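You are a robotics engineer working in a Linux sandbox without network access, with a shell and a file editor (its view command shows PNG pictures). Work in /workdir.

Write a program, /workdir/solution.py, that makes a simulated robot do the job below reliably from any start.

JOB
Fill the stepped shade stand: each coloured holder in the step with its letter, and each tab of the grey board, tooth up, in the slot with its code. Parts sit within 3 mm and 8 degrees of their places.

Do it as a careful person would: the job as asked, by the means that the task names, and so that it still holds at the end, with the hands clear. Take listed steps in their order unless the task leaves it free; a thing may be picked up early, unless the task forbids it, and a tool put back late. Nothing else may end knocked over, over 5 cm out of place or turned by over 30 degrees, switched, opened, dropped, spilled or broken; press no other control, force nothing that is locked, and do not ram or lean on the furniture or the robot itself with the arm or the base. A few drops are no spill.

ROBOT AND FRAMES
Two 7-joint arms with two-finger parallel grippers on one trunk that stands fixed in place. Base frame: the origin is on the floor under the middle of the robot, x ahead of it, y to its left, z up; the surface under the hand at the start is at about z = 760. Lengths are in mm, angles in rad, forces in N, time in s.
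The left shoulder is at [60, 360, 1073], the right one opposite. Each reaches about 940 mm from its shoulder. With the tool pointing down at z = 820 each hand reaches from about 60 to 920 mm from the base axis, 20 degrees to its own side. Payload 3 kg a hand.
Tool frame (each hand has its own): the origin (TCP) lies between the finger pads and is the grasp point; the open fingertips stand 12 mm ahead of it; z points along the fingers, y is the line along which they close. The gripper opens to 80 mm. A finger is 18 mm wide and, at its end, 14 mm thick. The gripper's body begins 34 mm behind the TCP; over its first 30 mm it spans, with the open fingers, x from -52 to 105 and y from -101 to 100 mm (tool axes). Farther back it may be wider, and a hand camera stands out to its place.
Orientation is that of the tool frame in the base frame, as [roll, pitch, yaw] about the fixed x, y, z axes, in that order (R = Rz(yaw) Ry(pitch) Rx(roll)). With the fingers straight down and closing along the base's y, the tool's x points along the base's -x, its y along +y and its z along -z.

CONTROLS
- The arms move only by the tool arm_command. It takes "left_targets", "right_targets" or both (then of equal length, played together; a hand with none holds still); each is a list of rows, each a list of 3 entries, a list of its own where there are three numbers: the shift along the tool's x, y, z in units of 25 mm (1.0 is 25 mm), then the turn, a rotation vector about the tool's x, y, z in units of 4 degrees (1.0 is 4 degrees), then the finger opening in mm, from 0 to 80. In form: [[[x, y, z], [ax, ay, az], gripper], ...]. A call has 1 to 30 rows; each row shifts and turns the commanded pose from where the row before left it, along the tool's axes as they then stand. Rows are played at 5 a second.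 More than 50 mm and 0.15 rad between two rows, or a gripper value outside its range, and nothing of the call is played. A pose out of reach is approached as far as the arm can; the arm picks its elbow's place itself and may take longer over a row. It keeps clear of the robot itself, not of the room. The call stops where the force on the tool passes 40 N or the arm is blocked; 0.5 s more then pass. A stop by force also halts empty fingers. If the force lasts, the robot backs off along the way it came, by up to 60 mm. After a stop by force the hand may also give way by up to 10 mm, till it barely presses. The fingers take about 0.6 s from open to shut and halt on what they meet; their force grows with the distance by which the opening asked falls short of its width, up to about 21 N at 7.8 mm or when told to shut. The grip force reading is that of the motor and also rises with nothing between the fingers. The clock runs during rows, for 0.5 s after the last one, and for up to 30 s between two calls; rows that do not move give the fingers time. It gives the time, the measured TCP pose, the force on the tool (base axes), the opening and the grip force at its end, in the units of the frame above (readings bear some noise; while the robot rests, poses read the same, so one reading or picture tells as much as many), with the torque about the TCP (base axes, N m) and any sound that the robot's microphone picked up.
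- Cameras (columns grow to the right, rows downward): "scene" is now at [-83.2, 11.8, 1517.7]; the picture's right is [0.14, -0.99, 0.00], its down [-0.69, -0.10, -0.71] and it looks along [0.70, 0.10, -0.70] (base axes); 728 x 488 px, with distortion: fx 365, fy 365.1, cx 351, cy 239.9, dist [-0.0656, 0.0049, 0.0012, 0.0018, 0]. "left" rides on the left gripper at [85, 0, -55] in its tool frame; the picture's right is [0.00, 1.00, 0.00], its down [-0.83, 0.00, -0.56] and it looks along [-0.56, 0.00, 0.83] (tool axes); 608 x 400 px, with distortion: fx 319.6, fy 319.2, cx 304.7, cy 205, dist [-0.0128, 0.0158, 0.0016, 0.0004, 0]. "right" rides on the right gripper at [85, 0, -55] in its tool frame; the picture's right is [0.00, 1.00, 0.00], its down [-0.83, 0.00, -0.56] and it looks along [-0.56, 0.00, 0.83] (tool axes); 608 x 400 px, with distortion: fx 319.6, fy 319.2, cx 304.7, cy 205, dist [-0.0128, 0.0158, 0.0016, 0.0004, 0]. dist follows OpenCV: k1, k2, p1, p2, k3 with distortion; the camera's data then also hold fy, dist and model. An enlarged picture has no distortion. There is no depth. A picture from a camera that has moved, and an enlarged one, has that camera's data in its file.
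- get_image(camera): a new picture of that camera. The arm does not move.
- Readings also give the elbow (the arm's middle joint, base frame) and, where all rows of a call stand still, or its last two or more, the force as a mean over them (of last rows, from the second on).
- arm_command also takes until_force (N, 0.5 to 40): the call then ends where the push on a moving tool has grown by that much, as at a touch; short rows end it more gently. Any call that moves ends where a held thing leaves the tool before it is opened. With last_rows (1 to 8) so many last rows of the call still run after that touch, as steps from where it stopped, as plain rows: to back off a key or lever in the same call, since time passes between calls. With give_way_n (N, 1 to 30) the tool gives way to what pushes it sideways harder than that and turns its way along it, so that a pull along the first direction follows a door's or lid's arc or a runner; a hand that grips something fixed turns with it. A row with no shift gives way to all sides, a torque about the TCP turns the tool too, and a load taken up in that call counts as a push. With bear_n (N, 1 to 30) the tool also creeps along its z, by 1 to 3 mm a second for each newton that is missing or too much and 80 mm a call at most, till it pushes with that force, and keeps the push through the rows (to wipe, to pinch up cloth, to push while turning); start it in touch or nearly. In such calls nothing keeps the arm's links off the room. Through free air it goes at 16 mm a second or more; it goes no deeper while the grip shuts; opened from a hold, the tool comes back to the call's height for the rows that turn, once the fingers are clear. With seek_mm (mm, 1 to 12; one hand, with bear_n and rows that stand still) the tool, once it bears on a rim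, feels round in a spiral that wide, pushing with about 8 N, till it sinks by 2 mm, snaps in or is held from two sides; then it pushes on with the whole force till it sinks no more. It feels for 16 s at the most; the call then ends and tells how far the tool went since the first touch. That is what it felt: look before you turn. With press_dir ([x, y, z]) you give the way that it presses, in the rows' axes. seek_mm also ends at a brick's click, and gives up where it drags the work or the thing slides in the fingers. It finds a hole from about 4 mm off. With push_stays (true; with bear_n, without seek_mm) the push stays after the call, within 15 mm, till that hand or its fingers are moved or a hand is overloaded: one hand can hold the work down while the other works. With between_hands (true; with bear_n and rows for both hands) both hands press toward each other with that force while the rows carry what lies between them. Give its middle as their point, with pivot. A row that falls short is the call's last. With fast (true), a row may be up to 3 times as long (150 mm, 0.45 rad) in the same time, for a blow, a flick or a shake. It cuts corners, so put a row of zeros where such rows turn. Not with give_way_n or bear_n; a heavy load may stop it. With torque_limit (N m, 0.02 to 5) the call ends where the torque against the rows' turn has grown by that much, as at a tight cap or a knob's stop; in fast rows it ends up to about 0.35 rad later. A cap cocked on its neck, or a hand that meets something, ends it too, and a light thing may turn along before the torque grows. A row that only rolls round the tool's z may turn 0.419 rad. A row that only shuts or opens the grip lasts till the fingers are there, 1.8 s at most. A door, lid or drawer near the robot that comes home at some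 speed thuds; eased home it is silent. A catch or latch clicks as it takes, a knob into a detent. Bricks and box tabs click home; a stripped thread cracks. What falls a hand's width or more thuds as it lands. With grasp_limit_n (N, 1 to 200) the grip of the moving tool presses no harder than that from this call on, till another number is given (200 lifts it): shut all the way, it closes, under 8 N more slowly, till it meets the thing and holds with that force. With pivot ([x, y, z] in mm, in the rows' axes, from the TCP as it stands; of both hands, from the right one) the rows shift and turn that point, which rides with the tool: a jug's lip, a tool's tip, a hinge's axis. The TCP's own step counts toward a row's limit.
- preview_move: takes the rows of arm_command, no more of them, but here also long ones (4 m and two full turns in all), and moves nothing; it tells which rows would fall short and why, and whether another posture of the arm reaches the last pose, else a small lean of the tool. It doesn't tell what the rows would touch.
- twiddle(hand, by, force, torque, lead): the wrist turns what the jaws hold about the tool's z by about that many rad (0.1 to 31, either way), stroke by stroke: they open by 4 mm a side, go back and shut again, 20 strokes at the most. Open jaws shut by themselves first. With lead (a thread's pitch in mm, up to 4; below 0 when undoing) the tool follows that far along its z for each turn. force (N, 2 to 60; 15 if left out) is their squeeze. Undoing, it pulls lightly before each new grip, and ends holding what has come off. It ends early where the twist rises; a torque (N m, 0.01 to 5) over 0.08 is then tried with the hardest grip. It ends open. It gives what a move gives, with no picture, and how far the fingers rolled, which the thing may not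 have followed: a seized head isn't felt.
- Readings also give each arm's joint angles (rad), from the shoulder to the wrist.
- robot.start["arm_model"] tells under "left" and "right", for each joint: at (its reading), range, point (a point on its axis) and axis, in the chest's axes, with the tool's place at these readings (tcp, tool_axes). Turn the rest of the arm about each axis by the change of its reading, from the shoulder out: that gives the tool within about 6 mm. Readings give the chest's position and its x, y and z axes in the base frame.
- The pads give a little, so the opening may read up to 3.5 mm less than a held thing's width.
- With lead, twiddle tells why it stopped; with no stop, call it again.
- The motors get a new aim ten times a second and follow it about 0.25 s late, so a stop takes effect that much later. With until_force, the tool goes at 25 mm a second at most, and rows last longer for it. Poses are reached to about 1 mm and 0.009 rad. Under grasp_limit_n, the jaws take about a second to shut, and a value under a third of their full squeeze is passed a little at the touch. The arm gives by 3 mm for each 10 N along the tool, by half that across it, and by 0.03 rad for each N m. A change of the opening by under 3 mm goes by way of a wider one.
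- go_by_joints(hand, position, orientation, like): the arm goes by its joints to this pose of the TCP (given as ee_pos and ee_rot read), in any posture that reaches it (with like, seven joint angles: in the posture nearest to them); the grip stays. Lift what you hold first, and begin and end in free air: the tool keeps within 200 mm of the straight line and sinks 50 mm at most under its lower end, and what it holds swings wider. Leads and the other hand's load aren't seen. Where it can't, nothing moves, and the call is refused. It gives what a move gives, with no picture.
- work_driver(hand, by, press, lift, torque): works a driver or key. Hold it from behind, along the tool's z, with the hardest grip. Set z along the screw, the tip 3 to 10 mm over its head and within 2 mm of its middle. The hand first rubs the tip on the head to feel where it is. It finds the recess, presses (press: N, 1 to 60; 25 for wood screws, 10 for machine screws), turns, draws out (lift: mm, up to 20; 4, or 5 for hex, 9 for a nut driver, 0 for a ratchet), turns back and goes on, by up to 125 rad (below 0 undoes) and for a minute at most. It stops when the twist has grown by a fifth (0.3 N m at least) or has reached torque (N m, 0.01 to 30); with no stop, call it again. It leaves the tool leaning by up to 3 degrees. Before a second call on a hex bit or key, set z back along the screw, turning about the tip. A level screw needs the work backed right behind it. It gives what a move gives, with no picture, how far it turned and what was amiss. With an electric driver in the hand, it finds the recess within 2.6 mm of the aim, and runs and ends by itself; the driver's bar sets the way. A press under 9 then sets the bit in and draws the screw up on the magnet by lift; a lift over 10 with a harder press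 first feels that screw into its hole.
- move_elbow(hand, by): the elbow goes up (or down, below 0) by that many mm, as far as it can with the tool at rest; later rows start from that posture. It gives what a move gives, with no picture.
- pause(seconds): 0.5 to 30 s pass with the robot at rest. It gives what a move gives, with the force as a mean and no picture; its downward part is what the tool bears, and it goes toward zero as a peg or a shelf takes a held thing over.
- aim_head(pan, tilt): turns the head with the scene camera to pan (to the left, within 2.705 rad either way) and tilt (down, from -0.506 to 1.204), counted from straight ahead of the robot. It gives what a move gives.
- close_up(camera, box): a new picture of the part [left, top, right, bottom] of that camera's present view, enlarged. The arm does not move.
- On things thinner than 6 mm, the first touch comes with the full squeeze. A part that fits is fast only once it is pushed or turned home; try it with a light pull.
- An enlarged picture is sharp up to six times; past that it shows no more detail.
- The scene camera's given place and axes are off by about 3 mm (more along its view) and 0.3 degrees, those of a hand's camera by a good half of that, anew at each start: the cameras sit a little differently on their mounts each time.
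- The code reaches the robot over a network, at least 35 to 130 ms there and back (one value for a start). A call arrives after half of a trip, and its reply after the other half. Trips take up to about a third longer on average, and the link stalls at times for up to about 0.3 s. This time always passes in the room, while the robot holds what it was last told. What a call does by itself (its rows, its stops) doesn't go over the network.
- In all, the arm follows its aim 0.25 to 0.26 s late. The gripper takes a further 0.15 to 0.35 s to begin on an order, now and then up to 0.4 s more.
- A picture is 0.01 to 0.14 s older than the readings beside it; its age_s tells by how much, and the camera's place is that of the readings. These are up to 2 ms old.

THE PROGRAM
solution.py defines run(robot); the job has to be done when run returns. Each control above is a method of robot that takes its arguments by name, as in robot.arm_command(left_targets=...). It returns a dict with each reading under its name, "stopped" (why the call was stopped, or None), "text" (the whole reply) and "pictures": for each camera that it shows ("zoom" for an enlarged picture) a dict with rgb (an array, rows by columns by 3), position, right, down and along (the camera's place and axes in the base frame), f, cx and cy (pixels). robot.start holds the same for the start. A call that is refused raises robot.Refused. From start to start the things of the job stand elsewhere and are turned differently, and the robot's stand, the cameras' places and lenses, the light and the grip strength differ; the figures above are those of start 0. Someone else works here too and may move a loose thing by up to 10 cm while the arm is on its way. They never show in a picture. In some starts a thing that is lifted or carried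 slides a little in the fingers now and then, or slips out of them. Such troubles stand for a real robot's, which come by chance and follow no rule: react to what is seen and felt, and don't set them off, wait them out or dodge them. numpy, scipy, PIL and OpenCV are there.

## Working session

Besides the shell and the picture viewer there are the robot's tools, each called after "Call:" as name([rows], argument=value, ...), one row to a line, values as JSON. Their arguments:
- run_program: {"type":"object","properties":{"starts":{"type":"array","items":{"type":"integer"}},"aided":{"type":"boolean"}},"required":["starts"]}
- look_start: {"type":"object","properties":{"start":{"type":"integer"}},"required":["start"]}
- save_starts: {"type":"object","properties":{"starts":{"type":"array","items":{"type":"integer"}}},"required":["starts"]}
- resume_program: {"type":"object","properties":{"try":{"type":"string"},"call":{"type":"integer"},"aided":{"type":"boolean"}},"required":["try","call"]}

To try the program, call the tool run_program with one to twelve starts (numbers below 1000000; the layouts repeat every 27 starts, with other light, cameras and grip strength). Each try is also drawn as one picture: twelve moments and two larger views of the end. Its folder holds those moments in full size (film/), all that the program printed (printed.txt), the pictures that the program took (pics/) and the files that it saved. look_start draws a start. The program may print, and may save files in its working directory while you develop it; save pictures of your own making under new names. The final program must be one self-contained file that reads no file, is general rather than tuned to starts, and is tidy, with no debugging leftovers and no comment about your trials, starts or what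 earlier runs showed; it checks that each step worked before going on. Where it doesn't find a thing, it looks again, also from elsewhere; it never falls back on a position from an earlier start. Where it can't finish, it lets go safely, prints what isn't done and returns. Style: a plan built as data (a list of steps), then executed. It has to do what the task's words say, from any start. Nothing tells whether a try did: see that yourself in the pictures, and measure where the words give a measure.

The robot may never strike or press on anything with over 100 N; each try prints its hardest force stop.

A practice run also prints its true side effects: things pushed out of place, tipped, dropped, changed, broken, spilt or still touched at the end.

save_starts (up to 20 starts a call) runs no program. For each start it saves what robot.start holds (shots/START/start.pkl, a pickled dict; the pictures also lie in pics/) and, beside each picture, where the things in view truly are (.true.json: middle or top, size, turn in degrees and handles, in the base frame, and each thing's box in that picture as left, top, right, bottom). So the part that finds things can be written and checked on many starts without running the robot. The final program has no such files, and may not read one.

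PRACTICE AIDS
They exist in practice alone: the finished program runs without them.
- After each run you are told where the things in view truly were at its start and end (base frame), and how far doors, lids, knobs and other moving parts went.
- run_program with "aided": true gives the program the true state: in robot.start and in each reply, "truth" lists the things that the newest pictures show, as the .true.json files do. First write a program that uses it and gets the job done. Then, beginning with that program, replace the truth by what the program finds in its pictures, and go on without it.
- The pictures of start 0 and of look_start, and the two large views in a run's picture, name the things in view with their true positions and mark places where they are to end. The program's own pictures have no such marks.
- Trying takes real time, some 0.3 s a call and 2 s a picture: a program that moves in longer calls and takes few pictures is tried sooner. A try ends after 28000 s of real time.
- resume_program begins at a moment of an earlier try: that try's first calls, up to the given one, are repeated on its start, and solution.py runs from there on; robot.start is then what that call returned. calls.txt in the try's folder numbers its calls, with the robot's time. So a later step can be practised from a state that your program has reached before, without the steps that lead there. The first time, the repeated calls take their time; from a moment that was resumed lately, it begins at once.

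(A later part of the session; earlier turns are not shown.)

```bash
cd /workdir && cat src/2_vision.py
```

```text
# ---------------------------------------------------------------------------- pictures

class Lens:
    """A camera's plain picture data, its true seat as seen from its given one, and its white."""

    def __init__(self, picture):
        self.size = np.array(picture["rgb"].shape[1::-1])
        self.focal, self.middle = picture["f"], np.array([picture["cx"], picture["cy"]])
        self.seat, self.white = np.eye(4), np.ones(3)

    def box_around(self, camera, points):
        """The part of the camera's view that holds the points, in its own proportions."""
        if points is None:
            return [0, 0, *self.size.tolist()]
        local = place(inv(camera), points)
        pixels = local[:, :2] / np.maximum(local[:, 2:], 10) * self.focal + self.middle
        low, high = np.clip(pixels.min(0), 0, self.size), np.clip(pixels.max(0), 0, self.size)
        half = self.size / 2 * np.clip(((high - low + 8) / self.size).max(), 1 / 6, 1)
        middle = np.clip((low + high) / 2, half, self.size - half)
        return [int(value) for value in np.r_[middle - half, middle + half]]


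def camera_frame(picture):
    return frame_of(picture["position"], [picture[k] for k in ("right", "down", "along")])


def blocked(points, eye, solids):
    """Which points are hidden from the eye by any of the (frame, boxes) solids."""
    hidden = np.zeros(len(points), bool)
    for frame, boxes in solids:
        local = place(inv(frame), points)
        rays = place(inv(frame), eye) - local + 1e-9
        rays /= norm(rays, axis=1, keepdims=True)
        a = (boxes[:, None, 0] + 0.3 - local) / rays
        b = (boxes[:, None, 1] - 0.3 - local) / rays
        hidden |= (np.maximum(a, b).min(2) > np.maximum(np.minimum(a, b).max(2), 0.5)).any(0)
    return hidden


class View:
    """An enlarged (so undistorted) picture, with the solids that may hide things in it."""

    def __init__(self, picture, lens, given, solids=()):
        self.rgb = picture["rgb"].astype(np.float32)
        self.tone = cv2.GaussianBlur(16 * np.sqrt(self.rgb + 12), (0, 0), 0.7)
        self.given, self.lens, self.solids = given, lens, list(solids)
        self.focal, self.middle = picture["f"], np.array([picture["cx"], picture["cy"]])

    @property
    def frame(self):
        return self.given @ self.lens.seat

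    @property
    def eye(self):
        return self.frame[:3, 3]

    def project(self, points):
        local = place(inv(self.frame), points)
        return local[..., :2] / np.maximum(local[..., 2:], 1) * self.focal + self.middle

    def pixels_per_mm(self, point):
        return self.focal / norm(point - self.eye)

    def inside(self, pixels, margin=4):
        size = np.array(self.rgb.shape[1::-1])
        return ((pixels > margin) & (pixels < size - 1 - margin)).all(-1)

    def shows(self, points, solids=()):
        seen = self.inside(self.project(points))
        seen[seen] = ~blocked(points[seen], self.eye, self.solids + list(solids))
        return seen

    def covered(self):
        """Which pixels are taken up by the solids, or nearly so."""
        mask = np.zeros(self.rgb.shape[:2], np.uint8)
        for frame, boxes in self.solids:
            for box in boxes:
                corners = self.project(place(frame, corners_of(box)))
                cv2.fillConvexPoly(mask, cv2.convexHull(np.int32(corners)), 1)
        return cv2.dilate(mask, np.ones((19, 19))) > 0

    def read(self, points, image=None):
        """The image values at a two-dimensional array of points."""
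        return sample(self.rgb if image is None else image, self.project(points))

    def edge_points(self, shape, frame):
        """The shape's visible edge points, their pixels and the edges' directions there."""
        points = place(frame, shape.points)
        pixels = self.project(points)
        along = self.project(points + shape.tangents @ frame[:3, :3].T) - pixels
        length = norm(along, axis=1)
        seen = self.shows(points, [(frame, shape.boxes)])
        seen &= length > 0.25 * self.pixels_per_mm(frame[:3, 3])
        return points[seen], pixels[seen], along[seen] / length[seen, None]


def sample(image, pixels):
    pixels = pixels.astype(np.float32)
    return cv2.remap(image, pixels[..., 0], pixels[..., 1], cv2.INTER_LINEAR,
                     borderMode=cv2.BORDER_REPLICATE)


def across(along):
    return np.c_[-along[:, 1], along[:, 0]]


# ---------------------------------------------------------------------------- fitting shapes

Fit = namedtuple("Fit", "frame support")
EDGE_CONTRAST = 4.0
AIMING_ERROR = 0.0015


def nearest_edges(view, pixels, along, reach):
    """How far across each edge point the picture shows an edge (NaN where it shows none)."""
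    steps = np.arange(-reach - 1, reach + 1.01, 0.5)
    lines = pixels[:, None] + steps[None, :, None] * across(along)[:, None]
    profile = np.mean([sample(view.tone, lines + k * along[:, None]) for k in range(-2, 3)], 0)
    slope, steps = norm(profile[:, 2:] - profile[:, :-2], axis=2), steps[2:-2]
    before, here, after = slope[:, :-2], slope[:, 1:-1], slope[:, 2:]
    peaks = (here >= after) & (here > before) & (here > EDGE_CONTRAST)
    merit = peaks * np.sqrt(here) * np.exp(-(steps / reach) ** 2)
    best = np.arange(len(pixels)), merit.argmax(1)
    bend = np.minimum((before - 2 * here + after)[best], -1e-6)
    return np.where(peaks[best], steps[best[1]] + 0.25 * (before - after)[best] / bend, np.nan)


def fit_shape(shape, frame, views, doubt, reaches=(2.0, 1.2, 0.8)):
    """Moves the shape onto the edges in the views; support is the share of edges then found.

    doubt says how far it may move: mm along and degrees about its own axes. reaches are the
    search distances of the rounds, in mm.
    """
    doubt = np.r_[doubt[:3], np.radians(doubt[3:])]
    moved = np.zeros(6)
    for reach in np.repeat(reaches, 2):
        normal, pull = np.diag(doubt ** -2.0), -moved / doubt ** 2
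        hits = []
        for view in views:
            points, pixels, along = view.edge_points(shape, frame)
            if len(points) < 4:
                continue
            scale = view.pixels_per_mm(place(frame, shape.centre))
            window = max(2.0, reach * scale)
            miss = nearest_edges(view, pixels, along, window)
            hits.append(abs(miss) < max(1.0, 0.45 * scale))
            found = ~np.isnan(miss)
            points, miss, normals = points[found], miss[found], across(along[found])
            local = place(inv(view.frame), points)
            in_camera = np.c_[normals, -(normals * local[:, :2]).sum(1) / local[:, 2]]
            in_part = (in_camera * view.focal / local[:, 2:]) @ view.frame[:3, :3].T @ frame[:3, :3]
            rows = np.c_[in_part, np.cross(place(inv(frame), points) - shape.centre, in_part)]
            weight = 1 / (1 + (3 * miss / window) ** 2) ** 2 / max(1.0, len(points) / 60)
            normal += rows.T @ (rows * weight[:, None])
            pull += rows.T @ (miss * weight)
        if not hits:
            return Fit(frame, 0.0)
        step = np.linalg.solve(normal, pull)
        moved += step
        frame = frame @ about(shape.centre, motion_of(step))
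    return Fit(frame, np.concatenate(hits).mean())


def search_shape(shape, frame, view, motions, doubt, blur=0.8, tries=4):
    """Tries the frame moved by each of the motions, and fits the shape from the best few."""
    points, _, along = view.edge_points(shape, frame)
    if len(points) < 4:
        return Fit(frame, 0.0)
    every = max(1, len(points) // 200)
    pixels, (x, y) = view.project(place_all(motions, points[::every])), along[::every].T
    sigma = max(0.8, round(2 * blur * view.pixels_per_mm(place(frame, shape.centre))) / 2)
    xx, xy, yy = np.moveaxis(sample(edge_field(view, sigma), pixels), -1, 0)
    merit = (((xx - yy) * (y * y - x * x) - 4 * xy * x * y) * view.inside(pixels)).sum(1)
    fits = []
    for _ in range(tries):
        best = merit.argmax()
        fits.append(fit_shape(shape, motions[best] @ frame, [view], doubt, blur * np.array((2.2, 1.4, 0.9))))
        merit[norm(pixels - pixels[best], axis=2).mean(1) < 2 * sigma] = -np.inf
    return max(fits, key=lambda fit: fit.support)


@functools.lru_cache(maxsize=4)
def edge_field(view, sigma):
    """The blurred directions of a picture's edges, with weak and strong ones counting alike."""
    dx, dy = (cv2.Sobel(view.tone, cv2.CV_32F, *order) / 8 for order in ((1, 0), (0, 1)))
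    field = np.dstack([(dx * dx).sum(2), (dx * dy).sum(2), (dy * dy).sum(2)])
    field /= (field[..., 0] + field[..., 2] + (1.5 * EDGE_CONTRAST) ** 2)[..., None]
    return cv2.GaussianBlur(field, (0, 0), sigma)


def desk_motions(centre, slides, yaws=(0,), lifts=(0,)):
    """All combinations of shifts along the desk, turns about the centre, and lifts."""
    turns = [about(centre, turn("z", yaw)) for yaw in yaws]
    shifts = [shift(*xyz) for xyz in itertools.product(slides, slides, lifts)]
    return (np.array(shifts)[:, None] @ np.array(turns)[None]).reshape(-1, 4, 4)


# ---------------------------------------------------------------------------- colour and print

HUES = {"A": 5.0, "B": 52.0, "C": 208.0}


def colourfulness(rgb, white, letter):
    """How much each pixel looks like the colour that goes with a letter, from 0 to 1."""
    hue, saturation, value = np.moveaxis(
        cv2.cvtColor((rgb / white * white.mean()).astype(np.float32), cv2.COLOR_RGB2HSV), -1, 0)
    off = abs((hue - HUES[letter] + 180) % 360 - 180)
    width, palest, deepest = {"A": (13, 0.3, 0.8), "B": (14, 0.1, 1.1), "C": (18, 0.14, 0.7)}[letter]
    return (np.clip((width - off) / 5, 0, 1) * np.clip((saturation - palest) / 0.1, 0, 1)
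            * np.clip((deepest - saturation) / 0.1 + 0.5, 0, 1) * np.clip(value / 15 - 1.5, 0, 1))


def colour_letter_costs(colour, white):
    """How far a colour's hue lies from that of each letter, in degrees."""
    hue = cv2.cvtColor(np.float32([[colour / white]]), cv2.COLOR_RGB2HSV)[0, 0, 0]
    return np.array([abs((hue - HUES[letter] + 180) % 360 - 180) for letter in LETTERS])


def likeness(a, b):
    a, b = a - a.mean(), b - b.mean()
    return float((a * b).sum() / (norm(a) * norm(b) + 1e-6))


def facing(view, frame, face):
    """The cosine of the angle at which the camera sees a face."""
    ray = view.eye - place(frame, face.middle)
    return frame[:3, :3] @ np.cross(face.right, face.up) @ ray / norm(ray)


def print_match(letter, frame, view):
    """How well the holder's print, and its blank faces, agree with the view; 1 is best."""
    total = weights = 0.0
    for face, ink in HOLDER_FACES[letter]:
        weight = facing(view, frame, face)
        points = place(frame, face_points(face))
        seen = view.shows(points[::2, ::2].reshape(-1, 3)) if weight > 0.25 else np.zeros(1)
        if seen.mean() < 0.2:
            continue
        blur = PRINT_SCALE * max(0.4, 0.8 / view.pixels_per_mm(frame[:3, 3]))
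        shade, ink = (
            (cv2.GaussianBlur(image, (0, 0), blur) - cv2.GaussianBlur(image, (0, 0), 20))[::2, ::2]
            .ravel()[seen] for image in (np.log(view.read(points).mean(2) + 8), ink))
        match = likeness(-shade, ink) if ink.any() else 0.7 - min(1.2, shade.std() / 0.12)
        total += match * weight * seen.sum()
        weights += weight * seen.sum()
    return total / weights if weights else 0.0


def code_matches(frame, view):
    """How well a tab's print and colour band agree with each of the codes."""
    side = 1 if facing(view, frame, tab_face(1, TAB_CODE_Z, 15)) > 0 else -1
    wide = tab_face(side, TAB_CODE_Z, 17)._replace(height=13)
    dark = -view.read(place(frame, face_points(wide))).mean(2)
    band = tab_face(side, np.mean(TAB_BAND), 4)._replace(height=6)
    colour = np.median(view.read(place(frame, face_points(band))).reshape(-1, 3), 0)
    hue_cost = dict(zip(LETTERS, np.minimum(colour_letter_costs(colour, view.lens.white) / 100, 0.3)))
    return np.array([
        cv2.matchTemplate(dark, cv2.GaussianBlur(TAB_INK[code], (0, 0), 1.2),
                          cv2.TM_CCOEFF_NORMED).max() - hue_cost[code[0]] for code in CODES])


# ---------------------------------------------------------------------------- searching the desk

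class Chart:
    """A grid over the desk, onto which pictures are laid flat."""

    def __init__(self, middle, half_x, half_y, step):
        self.step = step
        self.xy = np.stack(np.meshgrid(middle[0] + spread(half_x, step),
                                       middle[1] + spread(half_y, step), indexing="ij"), -1)

    def at(self, z):
        return np.dstack([self.xy, np.full(self.xy.shape[:2], z)])

    def cells(self, points):
        return np.rint((points[..., :2] - self.xy[0, 0]) / self.step).astype(np.int32)

    def value(self, image, points, outside):
        """The image's values under the points."""
        i, j = np.moveaxis(self.cells(points), -1, 0)
        within = (i >= 0) & (j >= 0) & (i < image.shape[0]) & (j < image.shape[1])
        return np.where(within, image[i * within, j * within], outside)

    def oblong(self, yaw, half, size, offset=0.0):
        """A turned rectangle, drawn on a small square of the grid."""
        x, y = np.meshgrid(*[spread(size, self.step)] * 2, indexing="ij")
        c, s = np.cos(np.radians(yaw)), np.sin(np.radians(yaw))
        return np.float32((abs(c * x + s * y - offset) <= half[0]) & (abs(c * y - s * x) <= half[1]))

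    def peaks(self, merits, yaws, count, apart):
        """The best (merit, x, y, yaw) of one merit image per yaw, no two close together."""
        best, which = np.max(merits, 0), np.argmax(merits, 0)
        found = []
        for _ in range(count):
            cell = np.unravel_index(best.argmax(), best.shape)
            found.append((best[cell], *self.xy[cell], yaws[which[cell]]))
            best[norm(self.xy - self.xy[cell], axis=2) < apart] = -np.inf
        return found


def mean_under(image, mask):
    return cv2.filter2D(image, -1, mask / mask.sum())


def guess_board(view):
    """Likely frames of the board: a grey oblong on the dark desk, with a white one on it."""
    chart = Chart((700, 0), 420, 640, 5.0)
    light = view.read(chart.at(DESK_Z + 14), cv2.GaussianBlur(np.log(view.rgb.min(2) + 25), (0, 0), 1))
    yaws = spread(45, 3)
    merits = []
    for yaw in yaws:
        window = chart.oblong(yaw, np.add(BOARD_HALF, 28), 270)
        pattern = chart.oblong(yaw, BOARD_HALF, 270) + chart.oblong(yaw, (62, 68), 270, STEPS[1][0])
        pattern = (pattern - pattern.sum() / window.sum()) * window
        variance = mean_under(light ** 2, window) - mean_under(light, window) ** 2
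        merits.append(cv2.filter2D(light, -1, pattern / norm(pattern))
                      / np.sqrt(window.sum() * (np.maximum(variance, 0) + 0.05)))
    return [shift(x, y, DESK_Z + BOARD_THICKNESS) @ turn("z", yaw)
            for _, x, y, yaw in chart.peaks(merits, yaws, 3, 80)]


def fit_board(guess, view):
    """The board near a guess, as far as one view from afar can tell."""
    motions = desk_motions(guess[:3, 3], spread(24, 3), spread(20, 2))
    return search_shape(BOARD_WITH_STAND, guess, view, motions, (10, 10, 0.1, 0.01, 0.01, 3), blur=1.6)


def refit_board(board, view):
    """The board as one close view shows it, starting from a frame that is nearly right."""
    motions = desk_motions(board[:3, 3], spread(18, 1.5), lifts=spread(4, 2))
    return search_shape(BOARD_WITH_STAND, board, view, motions, (4, 4, 4, 0.5, 0.5, 1))


def calibrate(board, views):
    """The board frame on which the views agree; their cameras' seats are corrected to it."""
    lenses = list({id(view.lens): view.lens for view in views}.values())
    doubt = np.array([20, 20, 0.7, 0.001, 0.001, 0.05] + [1.5, 1.5, 2, 0.003, 0.003, 0.003] * len(lenses))
    sightings = []
    for view in views:
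        fit = refit_board(board, view)
        if fit.support > 0.6:
            points, pixels, _ = view.edge_points(BOARD_WITH_STAND, fit.frame)
            sightings.append((view, place(inv(fit.frame), points[::8]), pixels[::8]))
    if any(sum(view.lens is lens for view, _, _ in sightings) < 3 for lens in lenses):
        raise Trouble("the hand cameras did not see the stand well enough")

    def misses(values):
        """The values and the views' errors, each in units of what is to be expected."""
        motions = [motion_of(six) for six in (values * doubt).reshape(-1, 6)]
        for lens, seat in zip(lenses, motions[1:]):
            lens.seat = seat
        return np.concatenate([values] + [
            (view.project(place(board @ motions[0], points)) - pixels).ravel()
            / (AIMING_ERROR * view.focal * np.sqrt(len(points) / 4)) for view, points, pixels in sightings])

    values = least_squares(misses, np.zeros(len(doubt)), loss="soft_l1").x
    if norm(misses(values)) > 12:
        raise Trouble("the views of the stand do not agree")
    note("calibrated", len(sightings), norm(misses(values)), values * doubt)
    return board @ motion_of((values * doubt)[:6])


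def board_white(view, board):
    """The colour that the grey board has in a view."""
    spots = np.array([[(x, y, 0) for y in spread(190, 10)] for x in (-85, -65, -45, -25, 90)])
    points = place(board, spots)
    seen = view.shows(points.reshape(-1, 3), [(board, BOARD_WITH_STAND.boxes)])
    return np.median(view.read(points).reshape(-1, 3)[seen], 0) if seen.sum() > 10 else None


def step_letters(view, board, white):
    """The letter of each step, from the front one back, or None if they are not all clear."""
    costs = []
    for x, z in STEPS:
        rims = [[(x + dx, y + dy, z) for dx in spread(6, 1) for dy in (-5, 5)]
                for y in (-LETTER_PATCH_Y, LETTER_PATCH_Y)]
        colours = view.read(place(board, rims)).reshape(-1, 3) / white
        vivid = colours[np.argsort(np.ptp(colours, axis=1))[-16:]]
        costs.append(colour_letter_costs(vivid.mean(0) * white, white))
    rows, columns = linear_sum_assignment(costs)
    return [LETTERS[k] for k in columns] if np.array(costs)[rows, columns].max() < 25 else None


def guess_holder(letter, views, chart):
    """Likely places (merit, x, y, yaw) of a holder: bars of its colour and size."""
    points = chart.at(DESK_Z + 18)
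    colour, seen = np.zeros((2, *points.shape[:2]), np.float32)
    for view in views:
        image = cv2.morphologyEx(colourfulness(view.rgb, view.lens.white, letter), cv2.MORPH_CLOSE, np.ones((3, 3)))
        weight = view.inside(view.project(points)) * view.read(points, np.float32(~view.covered()))
        colour += weight * view.read(points, image)
        seen += weight
    colour /= np.maximum(seen, 1)
    yaws = np.arange(0, 180, 6)
    merits = [mean_under(colour, chart.oblong(yaw, (12, 48), 90))
              - 1.5 * mean_under(colour, chart.oblong(yaw, (38, 78), 90) - chart.oblong(yaw, (25, 63), 90))
              for yaw in yaws]
    return [peak for peak in chart.peaks(merits, yaws, 3, 60) if peak[0] > 0.2]


# How a holder can lie: its roll about its long axis, and the height of its middle.
HOLDER_RESTS = [(0, 12.0), (90, 12.0), (-90, 12.0), (180, 12.0), (59, 13.4), (-59, 13.4)]
HOLDER_DOUBT = (5, 5, 5, 8, 6, 6)


def refit_holder(letter, frame, view, reach=6.0):
    """The holder near a frame; the support counts its edges and its print alike."""
    motions = desk_motions(place(frame, HOLDER.centre), spread(reach, 1.5), spread(reach, 3), (-4, 0, 4))
    fit = search_shape(HOLDER, frame, view, motions, HOLDER_DOUBT, blur=1.0, tries=2)
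    return Fit(fit.frame, (fit.support + print_match(letter, fit.frame, view)) / 2)


def fit_holder(letter, guesses, view):
    """The holder near one of the guesses (x, y, ground, yaw), whichever way it lies there."""
    fits = []
    for (roll, height), (x, y, ground, yaw), flip in itertools.product(HOLDER_RESTS, guesses, (0, 180)):
        frame = shift(x, y, ground + height) @ turn("z", yaw + flip) @ turn("y", roll)
        fits.append(refit_holder(letter, frame @ shift(*-HOLDER.centre), view, reach=12))
        if fits[-1].support > 0.8:
            break
    fits.sort(key=lambda fit: -fit.support)
    note("rests", [round(float(f.support), 2) for f in fits[:6]], len(fits))
    for fit in fits[:3]:
        for pitch in (0, -7, 7):
            fits.append(refit_holder(letter, fit.frame @ about(HOLDER.centre, turn("x", pitch)), view, reach=4.5))
    return max(fits, key=lambda fit: fit.support)


def refit_level(shape, frame, view, reach):
    """The shape near a frame, given that it can only have slid and turned on the level."""
    unmoved = fit_shape(shape, frame, [view], (0.7, 0.7, 0.1, 0.02, 0.02, 0.03), reaches=(1.5, 1.0, 0.72))
    motions = desk_motions(place(frame, shape.centre), spread(reach, 1.5), spread(reach / 2, 1.5))
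    moved = search_shape(shape, frame, view, motions, (2, 2, 0.1, 0.02, 0.02, 1), tries=2)
    return moved if moved.support > unmoved.support + 0.04 else unmoved


def find_level(shape, frame, view):
    """The shape within a hand's breadth of a frame, on the same level."""
    motions = desk_motions(place(frame, shape.centre), spread(108, 6), spread(40, 5))
    rough = search_shape(shape, frame, view, motions, (6, 6, 0.1, 0.02, 0.02, 4), blur=3.0, tries=6)
    return max((refit_level(shape, start, view, 7.5) for start in (frame, rough.frame)), key=lambda fit: fit.support)


# ---------------------------------------------------------------------------- mapping the clutter

BASELINE = 30.0
LOWEST, TALLEST = 44.0, 280.0


def texture(view):
    """The colours and shading slopes of a picture; these do not change with the exposure."""
    red, green, blue = cv2.split(cv2.GaussianBlur(np.log(view.rgb + 15), (0, 0), 0.8))
    grey = (red + green + blue) / 12
    return np.dstack([red - green, blue - green, cv2.Sobel(grey, -1, 1, 0), cv2.Sobel(grey, -1, 0, 1)])


def mismatches(view, others, nearnesses):
    """For each inverse depth and pixel, how much the other views differ from the view there."""
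    size, own = view.rgb.shape[1::-1], texture(view)
    lens = np.array([[view.focal, 0, view.middle[0]], [0, view.focal, view.middle[1]], [0, 0, 1]])
    costs = np.zeros((len(nearnesses), *size[::-1]), np.float32)
    for other in others:
        motion, image = inv(other.frame) @ view.frame, texture(other)
        clear = np.float32(~other.covered())
        for cost, nearness in zip(costs, nearnesses):
            plane = lens @ (motion[:3, :3] + np.outer(motion[:3, 3], (0, 0, nearness))) @ inv(lens)
            there, seen = (cv2.warpPerspective(layer, inv(plane), size) for layer in (image, clear))
            difference = cv2.transform(cv2.absdiff(there, own), np.ones((1, 4)))
            cost += cv2.blur(np.minimum(difference, 0.35), (5, 5)) / len(others) + (seen < 0.5)
    return costs


def surface_points(view, others):
    """Points, in the camera's frame, on the edges that views from close by also show."""
    nearnesses = np.arange(1 / 1000, 1 / 110, 0.75 / (BASELINE * view.focal))
    costs = mismatches(view, others, nearnesses)
    best = np.clip(costs.argmin(0), 2, len(costs) - 3)
    around = best + np.arange(-2, 3)[:, None, None]
    _, before, least, after, _ = np.take_along_axis(costs, around, 0)
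    np.put_along_axis(costs, around, 1, 0)
    rival = costs.min(0)
    level = best + 0.5 * (before - after) / np.maximum(before + after - 2 * least, 1e-6)
    sure = (rival > 1.35 * least + 0.009) & (np.max([before, after, rival], 0) < 1) & ~view.covered()
    patches = np.int16(16 * sure * np.clip(level, 0, len(costs)))
    cv2.filterSpeckles(patches, 0, 60, 16)
    slope = np.hypot(*(norm(cv2.Sobel(view.tone, -1, *order), axis=2) for order in ((1, 0), (0, 1))))
    rows, columns = np.nonzero((patches > 0) & (slope > 0.5 * cv2.dilate(slope, np.ones((7, 7)))))
    rays = np.c_[(np.c_[columns, rows] - view.middle) / view.focal, np.ones(len(rows))]
    return rays / np.interp(level[rows, columns], range(len(costs)), nearnesses)[:, None]


def clutter_heights(chart, points):
    """How high things stand over the desk, given points on their edges; outlines are filled in."""
    levels = np.arange(LOWEST, TALLEST, 4.0)
    edges = [np.r_[line - chart.step / 2, line[-1] + chart.step / 2]
             for line in (chart.xy[:, 0, 0], chart.xy[0, :, 1])]
    counts = np.histogramdd(points, edges + [DESK_Z + levels])[0]
    tops = (((counts > 0) & (27 * ndimage.uniform_filter(counts, 3) > 7.5)) * levels[1:]).max(2)
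    heights = np.zeros(tops.shape, np.float32)
    for level in levels[1::2]:
        blobs, count = ndimage.label(ndimage.binary_dilation(tops >= level, iterations=3))
        for cells in ((blobs == k + 1) & (tops >= level) for k in range(count)):
            if cells.sum() < 12 and not heights[cells].any():
                tops[cells] = 0
                continue
            filled = np.zeros_like(heights)
            hull = cv2.convexHull(cv2.findNonZero(np.uint8(cells)))
            cv2.fillConvexPoly(filled, hull, min(tops[cells].max(), level * (1 + level / 270)))
            heights = np.maximum(heights, filled)
    return heights
```

```bash
cd /workdir && cat src/3_arms.py src/4_planning.py
```

```text
# ---------------------------------------------------------------------------- the arms

SIDES = {"left": 1, "right": -1}
CAMERA_MOUNT = frame_of((85, 0, -55), [(0, 1, 0), (-0.8275, 0, -0.5614), (-0.5614, 0, 0.8275)])
FINGER_TIP = 12.0
HAND_BOXES = np.array([
    block(21, 101, -108, -34), block(31, 40, -108, -70), block(13, 17, -82, -44, -41),  # body
    block(17, 15, -83, -48, 93), block(24, 7, -98, -68, 54),  # camera and its bracket
    block(25, 46, -146, -108, 0, 46), block(8, 52, -128, -108, 0, -52)], float)  # handle, cable
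FINGER_BOXES = np.array([((-9, 0, -6), (9, 14.5, FINGER_TIP)), ((-10, 3, -12), (10, 19, -6)),
                         ((-10, 6, -18), (10, 23, -12)), ((-11, 6, -34), (11, 27.5, -18))], float)
HAND_SKIN = np.vstack([skin(box, 6.0) for box in HAND_BOXES])
FINGER_SKIN = np.vstack([skin(box, 3.0) for box in FINGER_BOXES])
UNDERSIDE = np.array([(np.cos(a) * np.sin(b), np.sin(a) * np.sin(b), -np.cos(b))
                      for b, count in ((0, 1), (0.4, 7), (0.8, 12), (1.2, 16), (1.57, 16))
                      for a in np.arange(count) * 2 * np.pi / count])
ROW_LIMIT = 30
PACE = 45.0
STRAIGHTEST_ELBOW = 0.68


def both_fingers(points, opening):
    moved = points + (0, opening / 2, 0)
    return np.concatenate([moved, moved * (1, -1, 1)])


def gripper_boxes(opening):
    return np.concatenate([HAND_BOXES, np.sort(both_fingers(FINGER_BOXES, opening), axis=1)])


class Kinematics:
    """An arm's joints and bulk. Postures keep the third joint at zero, so the elbow is up."""

    def __init__(self, start, side):
        model = start["arm_model"][side]
        chest = frame_of(start["chest position"], start["chest axes"])
        self.rest, self.limits = np.array(model["at"]), np.array(model["range"])
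        self.limits = self.limits + (0.12, -0.12)
        self.limits[3, 0], self.limits[5, 0] = STRAIGHTEST_ELBOW, 0.25
        self.pivots, self.axes = place(chest, model["point"]), model["axis"] @ chest[:3, :3].T
        self.axes /= norm(self.axes, axis=1, keepdims=True)
        self.tool = chest @ frame_of(model["tcp"], model["tool_axes"])
        self.twists = np.zeros((7, 4, 4))
        self.twists[:, :3, :3] = np.cross(np.eye(3), self.axes[:, None])
        self.twists[:, :3, 3] = np.cross(self.pivots, self.axes)
        wrist = self.pivots[4]
        back = self.axes[4] * np.sign(self.axes[4] @ (self.pivots[3] - wrist))
        inward = -SIDES[side] * self.axes[5]
        self.forearm = np.array([np.r_[wrist + a * back + b * inward, radius] for a, b, radius in (
            (0, 0, 56), (0, 75, 56), (70, 75, 48), (140, 45, 52), (210, 10, 58), (280, 0, 60), (350, 0, 62))])
        self.wrist = np.array([(0, 0, -130, 51), (0, 0, -165, 49), (0, 0, -207, 53), (0, 0, -235, 50)], float)

    def links(self, postures):
        """For each joint, how the link behind it has moved from the rest posture."""
        angles = (postures - self.rest).T[..., None, None]
        twists = self.twists[:, None]
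        turns = np.eye(4) + np.sin(angles) * twists + (1 - np.cos(angles)) * (twists @ twists)
        return np.array(list(itertools.accumulate(turns, np.matmul)))

    def tools(self, postures):
        return self.links(postures)[-1] @ self.tool

    def solve(self, goals):
        """A posture for each tool frame, and whether it really gets there."""
        postures = np.tile((0.0, 0.5, 0.0, 1.6, 0.0, 1.1, 0.0), (len(goals), 1))
        postures[:, 0] = np.arctan2(*(goals[:, :2, 3] - self.pivots[0, :2]).T[::-1]) * self.axes[0, 2]
        left_over = inv(self.tools(postures)) @ goals
        postures[:, 6] = (self.axes[6] @ self.tool[:3, 2]) * np.arctan2(
            left_over[:, 1, 0] - left_over[:, 0, 1], left_over[:, 0, 0] + left_over[:, 1, 1])
        for _ in range(16):
            links = self.links(postures)
            tools = links[-1] @ self.tool
            axes = np.einsum("jnab,jb->nja", links[..., :3, :3], self.axes)
            pivots = np.einsum("jnab,jb->nja", links[..., :3, :], np.c_[self.pivots, np.ones(7)])
            effect = np.dstack([np.cross(axes, tools[:, None, :3, 3] - pivots) / 300, axes])
            effect[:, 2] = 0
            error = np.c_[(goals - tools)[:, :3, 3] / 300,
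                          np.cross(tools[:, :3, :3], goals[:, :3, :3], axis=1).sum(2) / 2]
            step = np.linalg.solve(effect @ effect.transpose(0, 2, 1) + 1e-3 * np.eye(7),
                                   effect @ error[..., None])[..., 0]
            postures += step / np.maximum(1, abs(step).max(1, keepdims=True) / 0.4)
        middle = self.limits.mean(1)
        postures = (postures - middle + np.pi) % (2 * np.pi) - np.pi + middle
        within = ((postures > self.limits[:, 0]) & (postures < self.limits[:, 1])).all(1)
        return postures, within & (abs(self.tools(postures) - goals)[:, :3].max((1, 2)) < 0.1)

    def underside(self, postures):
        """Points on the lower surface of forearm and wrist."""
        links = self.links(postures)
        balls = [place_all(frames, spheres[:, :3])[:, :, None] + spheres[:, 3:, None] * UNDERSIDE
                 for frames, spheres in ((links[4], self.forearm), (links[-1] @ self.tool, self.wrist))]
        return np.concatenate(balls, 1).reshape(len(postures), -1, 3)


class Arm:
    """One arm with its gripper and camera."""

    def __init__(self, robot, side):
        self.robot, self.side = robot, side
        self.model = Kinematics(robot.start, side)
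        self.lens = Lens(robot.start["pictures"][side])
        self.read(robot.start)
        self.aim, self.opening = self.pose, 80.0

    def read(self, reply):
        self.pose = shift(*reply[self.side + "_ee_pos"])
        self.pose[:3, :3] = Rotation.from_euler("xyz", reply[self.side + "_ee_rot"]).as_matrix()
        self.posture = np.array(reply[self.side + "_joint angles"])
        self.width = float(np.clip(reply[self.side + "_gripper_width"], 0, 80))
        self.force = np.array(reply[self.side + "_force"])

    def rows_through(self, goals, pace):
        """Rows that lead straight from goal to goal, each with the frame that it ends in."""
        at = self.aim
        for goal in goals:
            distance, angle = gap(at, goal)
            count = int(max(distance / pace, angle / 7.5)) + 1
            stride, twist = (goal - at)[:3, 3] / count, rotation_of(inv(at) @ goal) / count
            for _ in range(count):
                row = [(stride @ at[:3, :3] / 25).tolist(), (np.degrees(twist) / 4).tolist(), self.opening]
                at = shift(*stride) @ at @ spin(twist)
                yield row, at

    def play(self, goals, pace=PACE, wait=0, **options):
        """Moves through the goals and then waits some rows; gives why it stopped early, if it did."""
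        steps = list(self.rows_through(list(goals) + [goals[-1]] * wait, pace))
        for first in range(0, len(steps), ROW_LIMIT):
            rows, ends = zip(*steps[first:first + ROW_LIMIT])
            reply = self.robot.arm_command(**{self.side + "_targets": list(rows)}, **options)
            self.read(reply)
            distance, angle = gap(self.pose, ends[-1])
            stopped = reply["stopped"] or ("the arm fell short" if distance > 7 or angle > 3 else None)
            lost_track = stopped or "out of reach" in reply["text"]
            trust = 1.0 if lost_track else 1 - 0.8 / max(1.0, distance / 1.6, angle / 0.8)
            self.aim = blend(ends[-1], self.pose, trust)
            if stopped:
                return stopped
        return None

    def move(self, goals, **options):
        stopped = self.play(goals, **options)
        if stopped:
            raise Trouble(f"the {self.side} arm stopped: {stopped}")

    def aim_for(self, goal):
        """The aim that allows for the share of the present error that tends to stay."""
        return goal @ inv(blend(self.aim, self.pose, 0.45)) @ self.aim

    def settle(self, goal, point=(0, 0, 0), within=0.7):
        """Goes to a goal nearby, again and again until a point of the tool is where the goal has it."""
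        for _ in range(4):
            miss = place(self.pose, point) - place(goal, point)
            if norm(miss * (1, 1, 0.6)) < within and gap(self.pose, goal)[1] < 0.8:
                return
            self.move([self.aim_for(goal)], pace=8.0, wait=1)

    def set_fingers(self, opening):
        self.opening = opening
        self.play([self.aim])

    def raise_elbow(self):
        if abs(self.posture[2]) > 0.3:
            self.read(self.robot.move_elbow(hand=self.side, by=300))
            self.aim = self.pose

    def look(self, points=None):
        """A picture from the hand's camera, enlarged around the points if any are given."""
        camera = self.pose @ CAMERA_MOUNT
        picture = self.robot.close_up(camera=self.side, box=self.lens.box_around(camera, points))
        fingers = self.pose, gripper_boxes(self.width)[len(HAND_BOXES):]
        return View(picture["pictures"]["zoom"], self.lens, camera, [fingers])


# ---------------------------------------------------------------------------- planning moves

# Left of the board, from here back and from this height up, the arms keep out for the bench lamp.
ROOF_X, ROOF_Y, ROOF_Z = -25.0, 325.0, 1150.0
SAMPLES_PER_ROW = 4
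TOUCHING = 40.0


class Terrain:
    """How high everything on the desk reaches, and the room that this leaves for an arm."""

    def __init__(self, chart, ground, board, solids):
        self.chart, self.board = chart, board
        tops = np.zeros_like(ground)
        boxes = [place(frame, corners_of(box)) for frame, boxes in solids for box in boxes]
        for corners in sorted(boxes, key=lambda corners: corners[:, 2].max()):
            footprint = cv2.convexHull(chart.cells(corners)[:, ::-1].copy())
            cv2.fillConvexPoly(tops, footprint, corners[:, 2].max())
        self.heights = {0: np.maximum(ground, tops)}

    def over(self, points, margin):
        """The height of each point over all that lies within the margin of it."""
        if margin not in self.heights:
            disc = cv2.getStructuringElement(cv2.MORPH_ELLIPSE, (2 * margin + 1,) * 2)
            self.heights[margin] = cv2.dilate(self.heights[0], disc)
        return points[..., 2] - self.chart.value(self.heights[margin], points, DESK_Z)

    def room(self, points, margin):
        return self.over(points, margin).min(-1)

    def under_roof(self, underside):
        x, y, _ = np.moveaxis(place(inv(self.board), underside), -1, 0)
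        return ~((x > ROOF_X) & (y > ROOF_Y) & (underside[..., 2] + 60 > ROOF_Z)).any(-1)

    def bodies(self, model, tools, openings):
        """The tool frames within reach, by number; for each the points of the fingers, those of
        hand and forearm, and how near the joints come to their limits."""
        postures, reached = model.solve(tools)
        underside = model.underside(postures)
        chosen = np.flatnonzero(reached & self.under_roof(underside))
        tools, postures = tools[chosen], postures[chosen]
        apart = np.reshape(openings, (-1, 1, 1))[chosen] * both_fingers(0 * FINGER_SKIN, 1.0)
        fingers = place_all(tools, both_fingers(FINGER_SKIN, 0.0) + apart)
        bulk = np.hstack([place_all(tools, HAND_SKIN), underside[chosen]])
        slack = np.minimum(postures - model.limits[:, 0], model.limits[:, 1] - postures)
        return chosen, fingers, bulk, np.maximum(0, 1 - slack / 0.3).sum(1)

    def strain(self, model, tools, openings, spare=0):
        """How unwelcome each tool frame is; infinite if out of reach or touching something."""
        strain = np.full(len(tools), np.inf)
        hopeful = np.flatnonzero((tools[:, 2, 2] < 0.1) & (self.room(place_all(tools, HAND_SKIN[::20]), 4) > 2))
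        if len(hopeful):
            chosen, fingers, bulk, stretch = self.bodies(model, tools[hopeful], np.array(openings)[hopeful])
            free = (self.room(fingers, 1 + spare) > 0.4 + spare) & (self.room(bulk, 4 + spare) > 2 + spare)
            close = sum(self.room(points, margin + spare) < height + spare for points, margin, height in (
                (bulk, 12, 7), (bulk, 7, 4), (bulk, 7, 4), (fingers, 4, 0.4)))
            strain[hopeful[chosen]] = np.where(free, close + 2 * stretch, np.inf)
        return strain

    def crowding(self, model, tools, openings):
        """Like the strain, but by degrees, so that a search can follow it; TOUCHING is too much."""
        crowding = np.full(len(tools), 10 * TOUCHING)
        chosen, fingers, bulk, stretch = self.bodies(model, tools, openings)
        crowding[chosen] = 2 * stretch
        for points, margin, height, weight in (
                (fingers, 1, 0.4, TOUCHING), (fingers, 3, 0.4, 1), (bulk, 2, 1, TOUCHING),
                (bulk, 4, 2, 4), (bulk, 6, 3, 2), (bulk, 9, 5, 1.5), (bulk, 12, 7, 1)):
            count = (self.over(points, margin) < height).sum(1)
            crowding[chosen] += weight * ((count > 0) + 0.1 * np.log1p(count))
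        return crowding

    def route(self, model, keys, carried):
        """Frames that lead through the keys and over all that is in the way, and a cost for them.

        carried are the points of the fingers and their load, in the tool's frame.
        """
        postures = sweep(model, keys)
        tools, underside = model.tools(postures), model.underside(postures)
        points = np.hstack([place_all(tools, np.vstack([HAND_SKIN, carried])), underside])
        lacking = ndimage.maximum_filter1d(12 - self.room(points, 10), 2 * SAMPLES_PER_ROW + 1)
        lifts = arch_over(np.maximum(lacking[::SAMPLES_PER_ROW], 0))
        frames = [raised(tool, lift) for tool, lift in zip(tools[::SAMPLES_PER_ROW], lifts)]
        postures, reached = model.solve(np.array(frames))
        unfit = ~(reached & self.under_roof(model.underside(postures)))
        pauses = [2 if lift > 15 else 1 for lift in lifts[[0, -1]]]
        frames = frames[:1] * pauses[0] + frames[1:-1] + frames[-1:] * pauses[1]
        return frames[int(lifts[0] == 0):] + [keys[-1]], lifts.max() + 300 * unfit.mean() + 200 * unfit.any()

    def viewpoint(self, model, target, offset, yaw):
        """The cost and the tool frame of a look at the target, from about target + offset."""
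        slides = spread(0.6, 0.15)
        strays = np.array([(x, y, 0) for x in slides for y in slides])
        eyes = target + offset + strays * norm(offset)
        rays = target + (eyes - target)[:, None] * np.linspace(0.15, 1, 60)[:, None]
        eye_costs = 9 * norm(strays, axis=1) + 6 * (self.room(rays, 0) < 0)
        rolls = np.array([turn("z", roll) @ inv(CAMERA_MOUNT) for roll in range(0, 360, 15)])
        tools = (np.array([aimed(eye, target) for eye in eyes])[:, None] @ rolls).reshape(-1, 4, 4)
        twist = abs((heading(tools[:, :2, 1].T) - 90 - yaw + 180) % 360 - 180)
        costs = np.repeat(eye_costs, len(rolls)) + 2 * np.arccos(-tools[:, 2, 2]) ** 2 + twist / 90
        for batch in np.array_split(costs.argsort(), len(costs) // 100):
            total = costs[batch] + self.strain(model, tools[batch], np.full(len(batch), 80), spare=14)
            if total.min() < np.inf:
                return total.min(), tools[batch[total.argmin()]]
        return np.inf, None


def aimed(eye, target):
    """A camera frame at the eye that looks at the target."""
    along = (target - eye) / norm(target - eye)
    right = np.cross(along, (1, 0, 0.5))
    right /= norm(right)
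    return frame_of(eye, [right, np.cross(along, right), along])


def sweep(model, keys):
    """Postures that lead by the joints, at an even pace, through the key frames."""
    postures = model.solve(np.array(keys))[0]

    def between(shares):
        return np.transpose([np.interp(shares, range(len(keys)), joint) for joint in postures.T])

    shares = np.linspace(0, len(keys) - 1, 37)
    tools = model.tools(between(shares))
    rows = np.cumsum([0] + [max(distance / (0.85 * PACE), angle / 7, 1e-6)
                            for distance, angle in map(gap, tools, tools[1:])])
    samples = np.linspace(0, rows[-1], SAMPLES_PER_ROW * (int(rows[-1]) + 1) + 1)
    return between(np.interp(samples, rows, shares))


def arch_over(values):
    """The lowest curve without dips that lies over the values."""
    arch = values.copy()
    for i, j in itertools.combinations(range(len(values)), 2):
        arch[i:j + 1] = np.maximum(arch[i:j + 1], np.linspace(values[i], values[j], j + 1 - i))
    return arch


def cheapest_chain(leg_costs):
    """The nodes on the cheapest way from the first node to the last, or none if there is no way."""
    totals, before = dijkstra(np.where(np.isinf(leg_costs), 0, leg_costs), indices=0, return_predecessors=True)
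    chain = [len(leg_costs) - 1]
    while np.isfinite(totals[-1]) and chain[0] != 0:
        chain.insert(0, before[chain[0]])
    return chain if chain[0] == 0 else []
```

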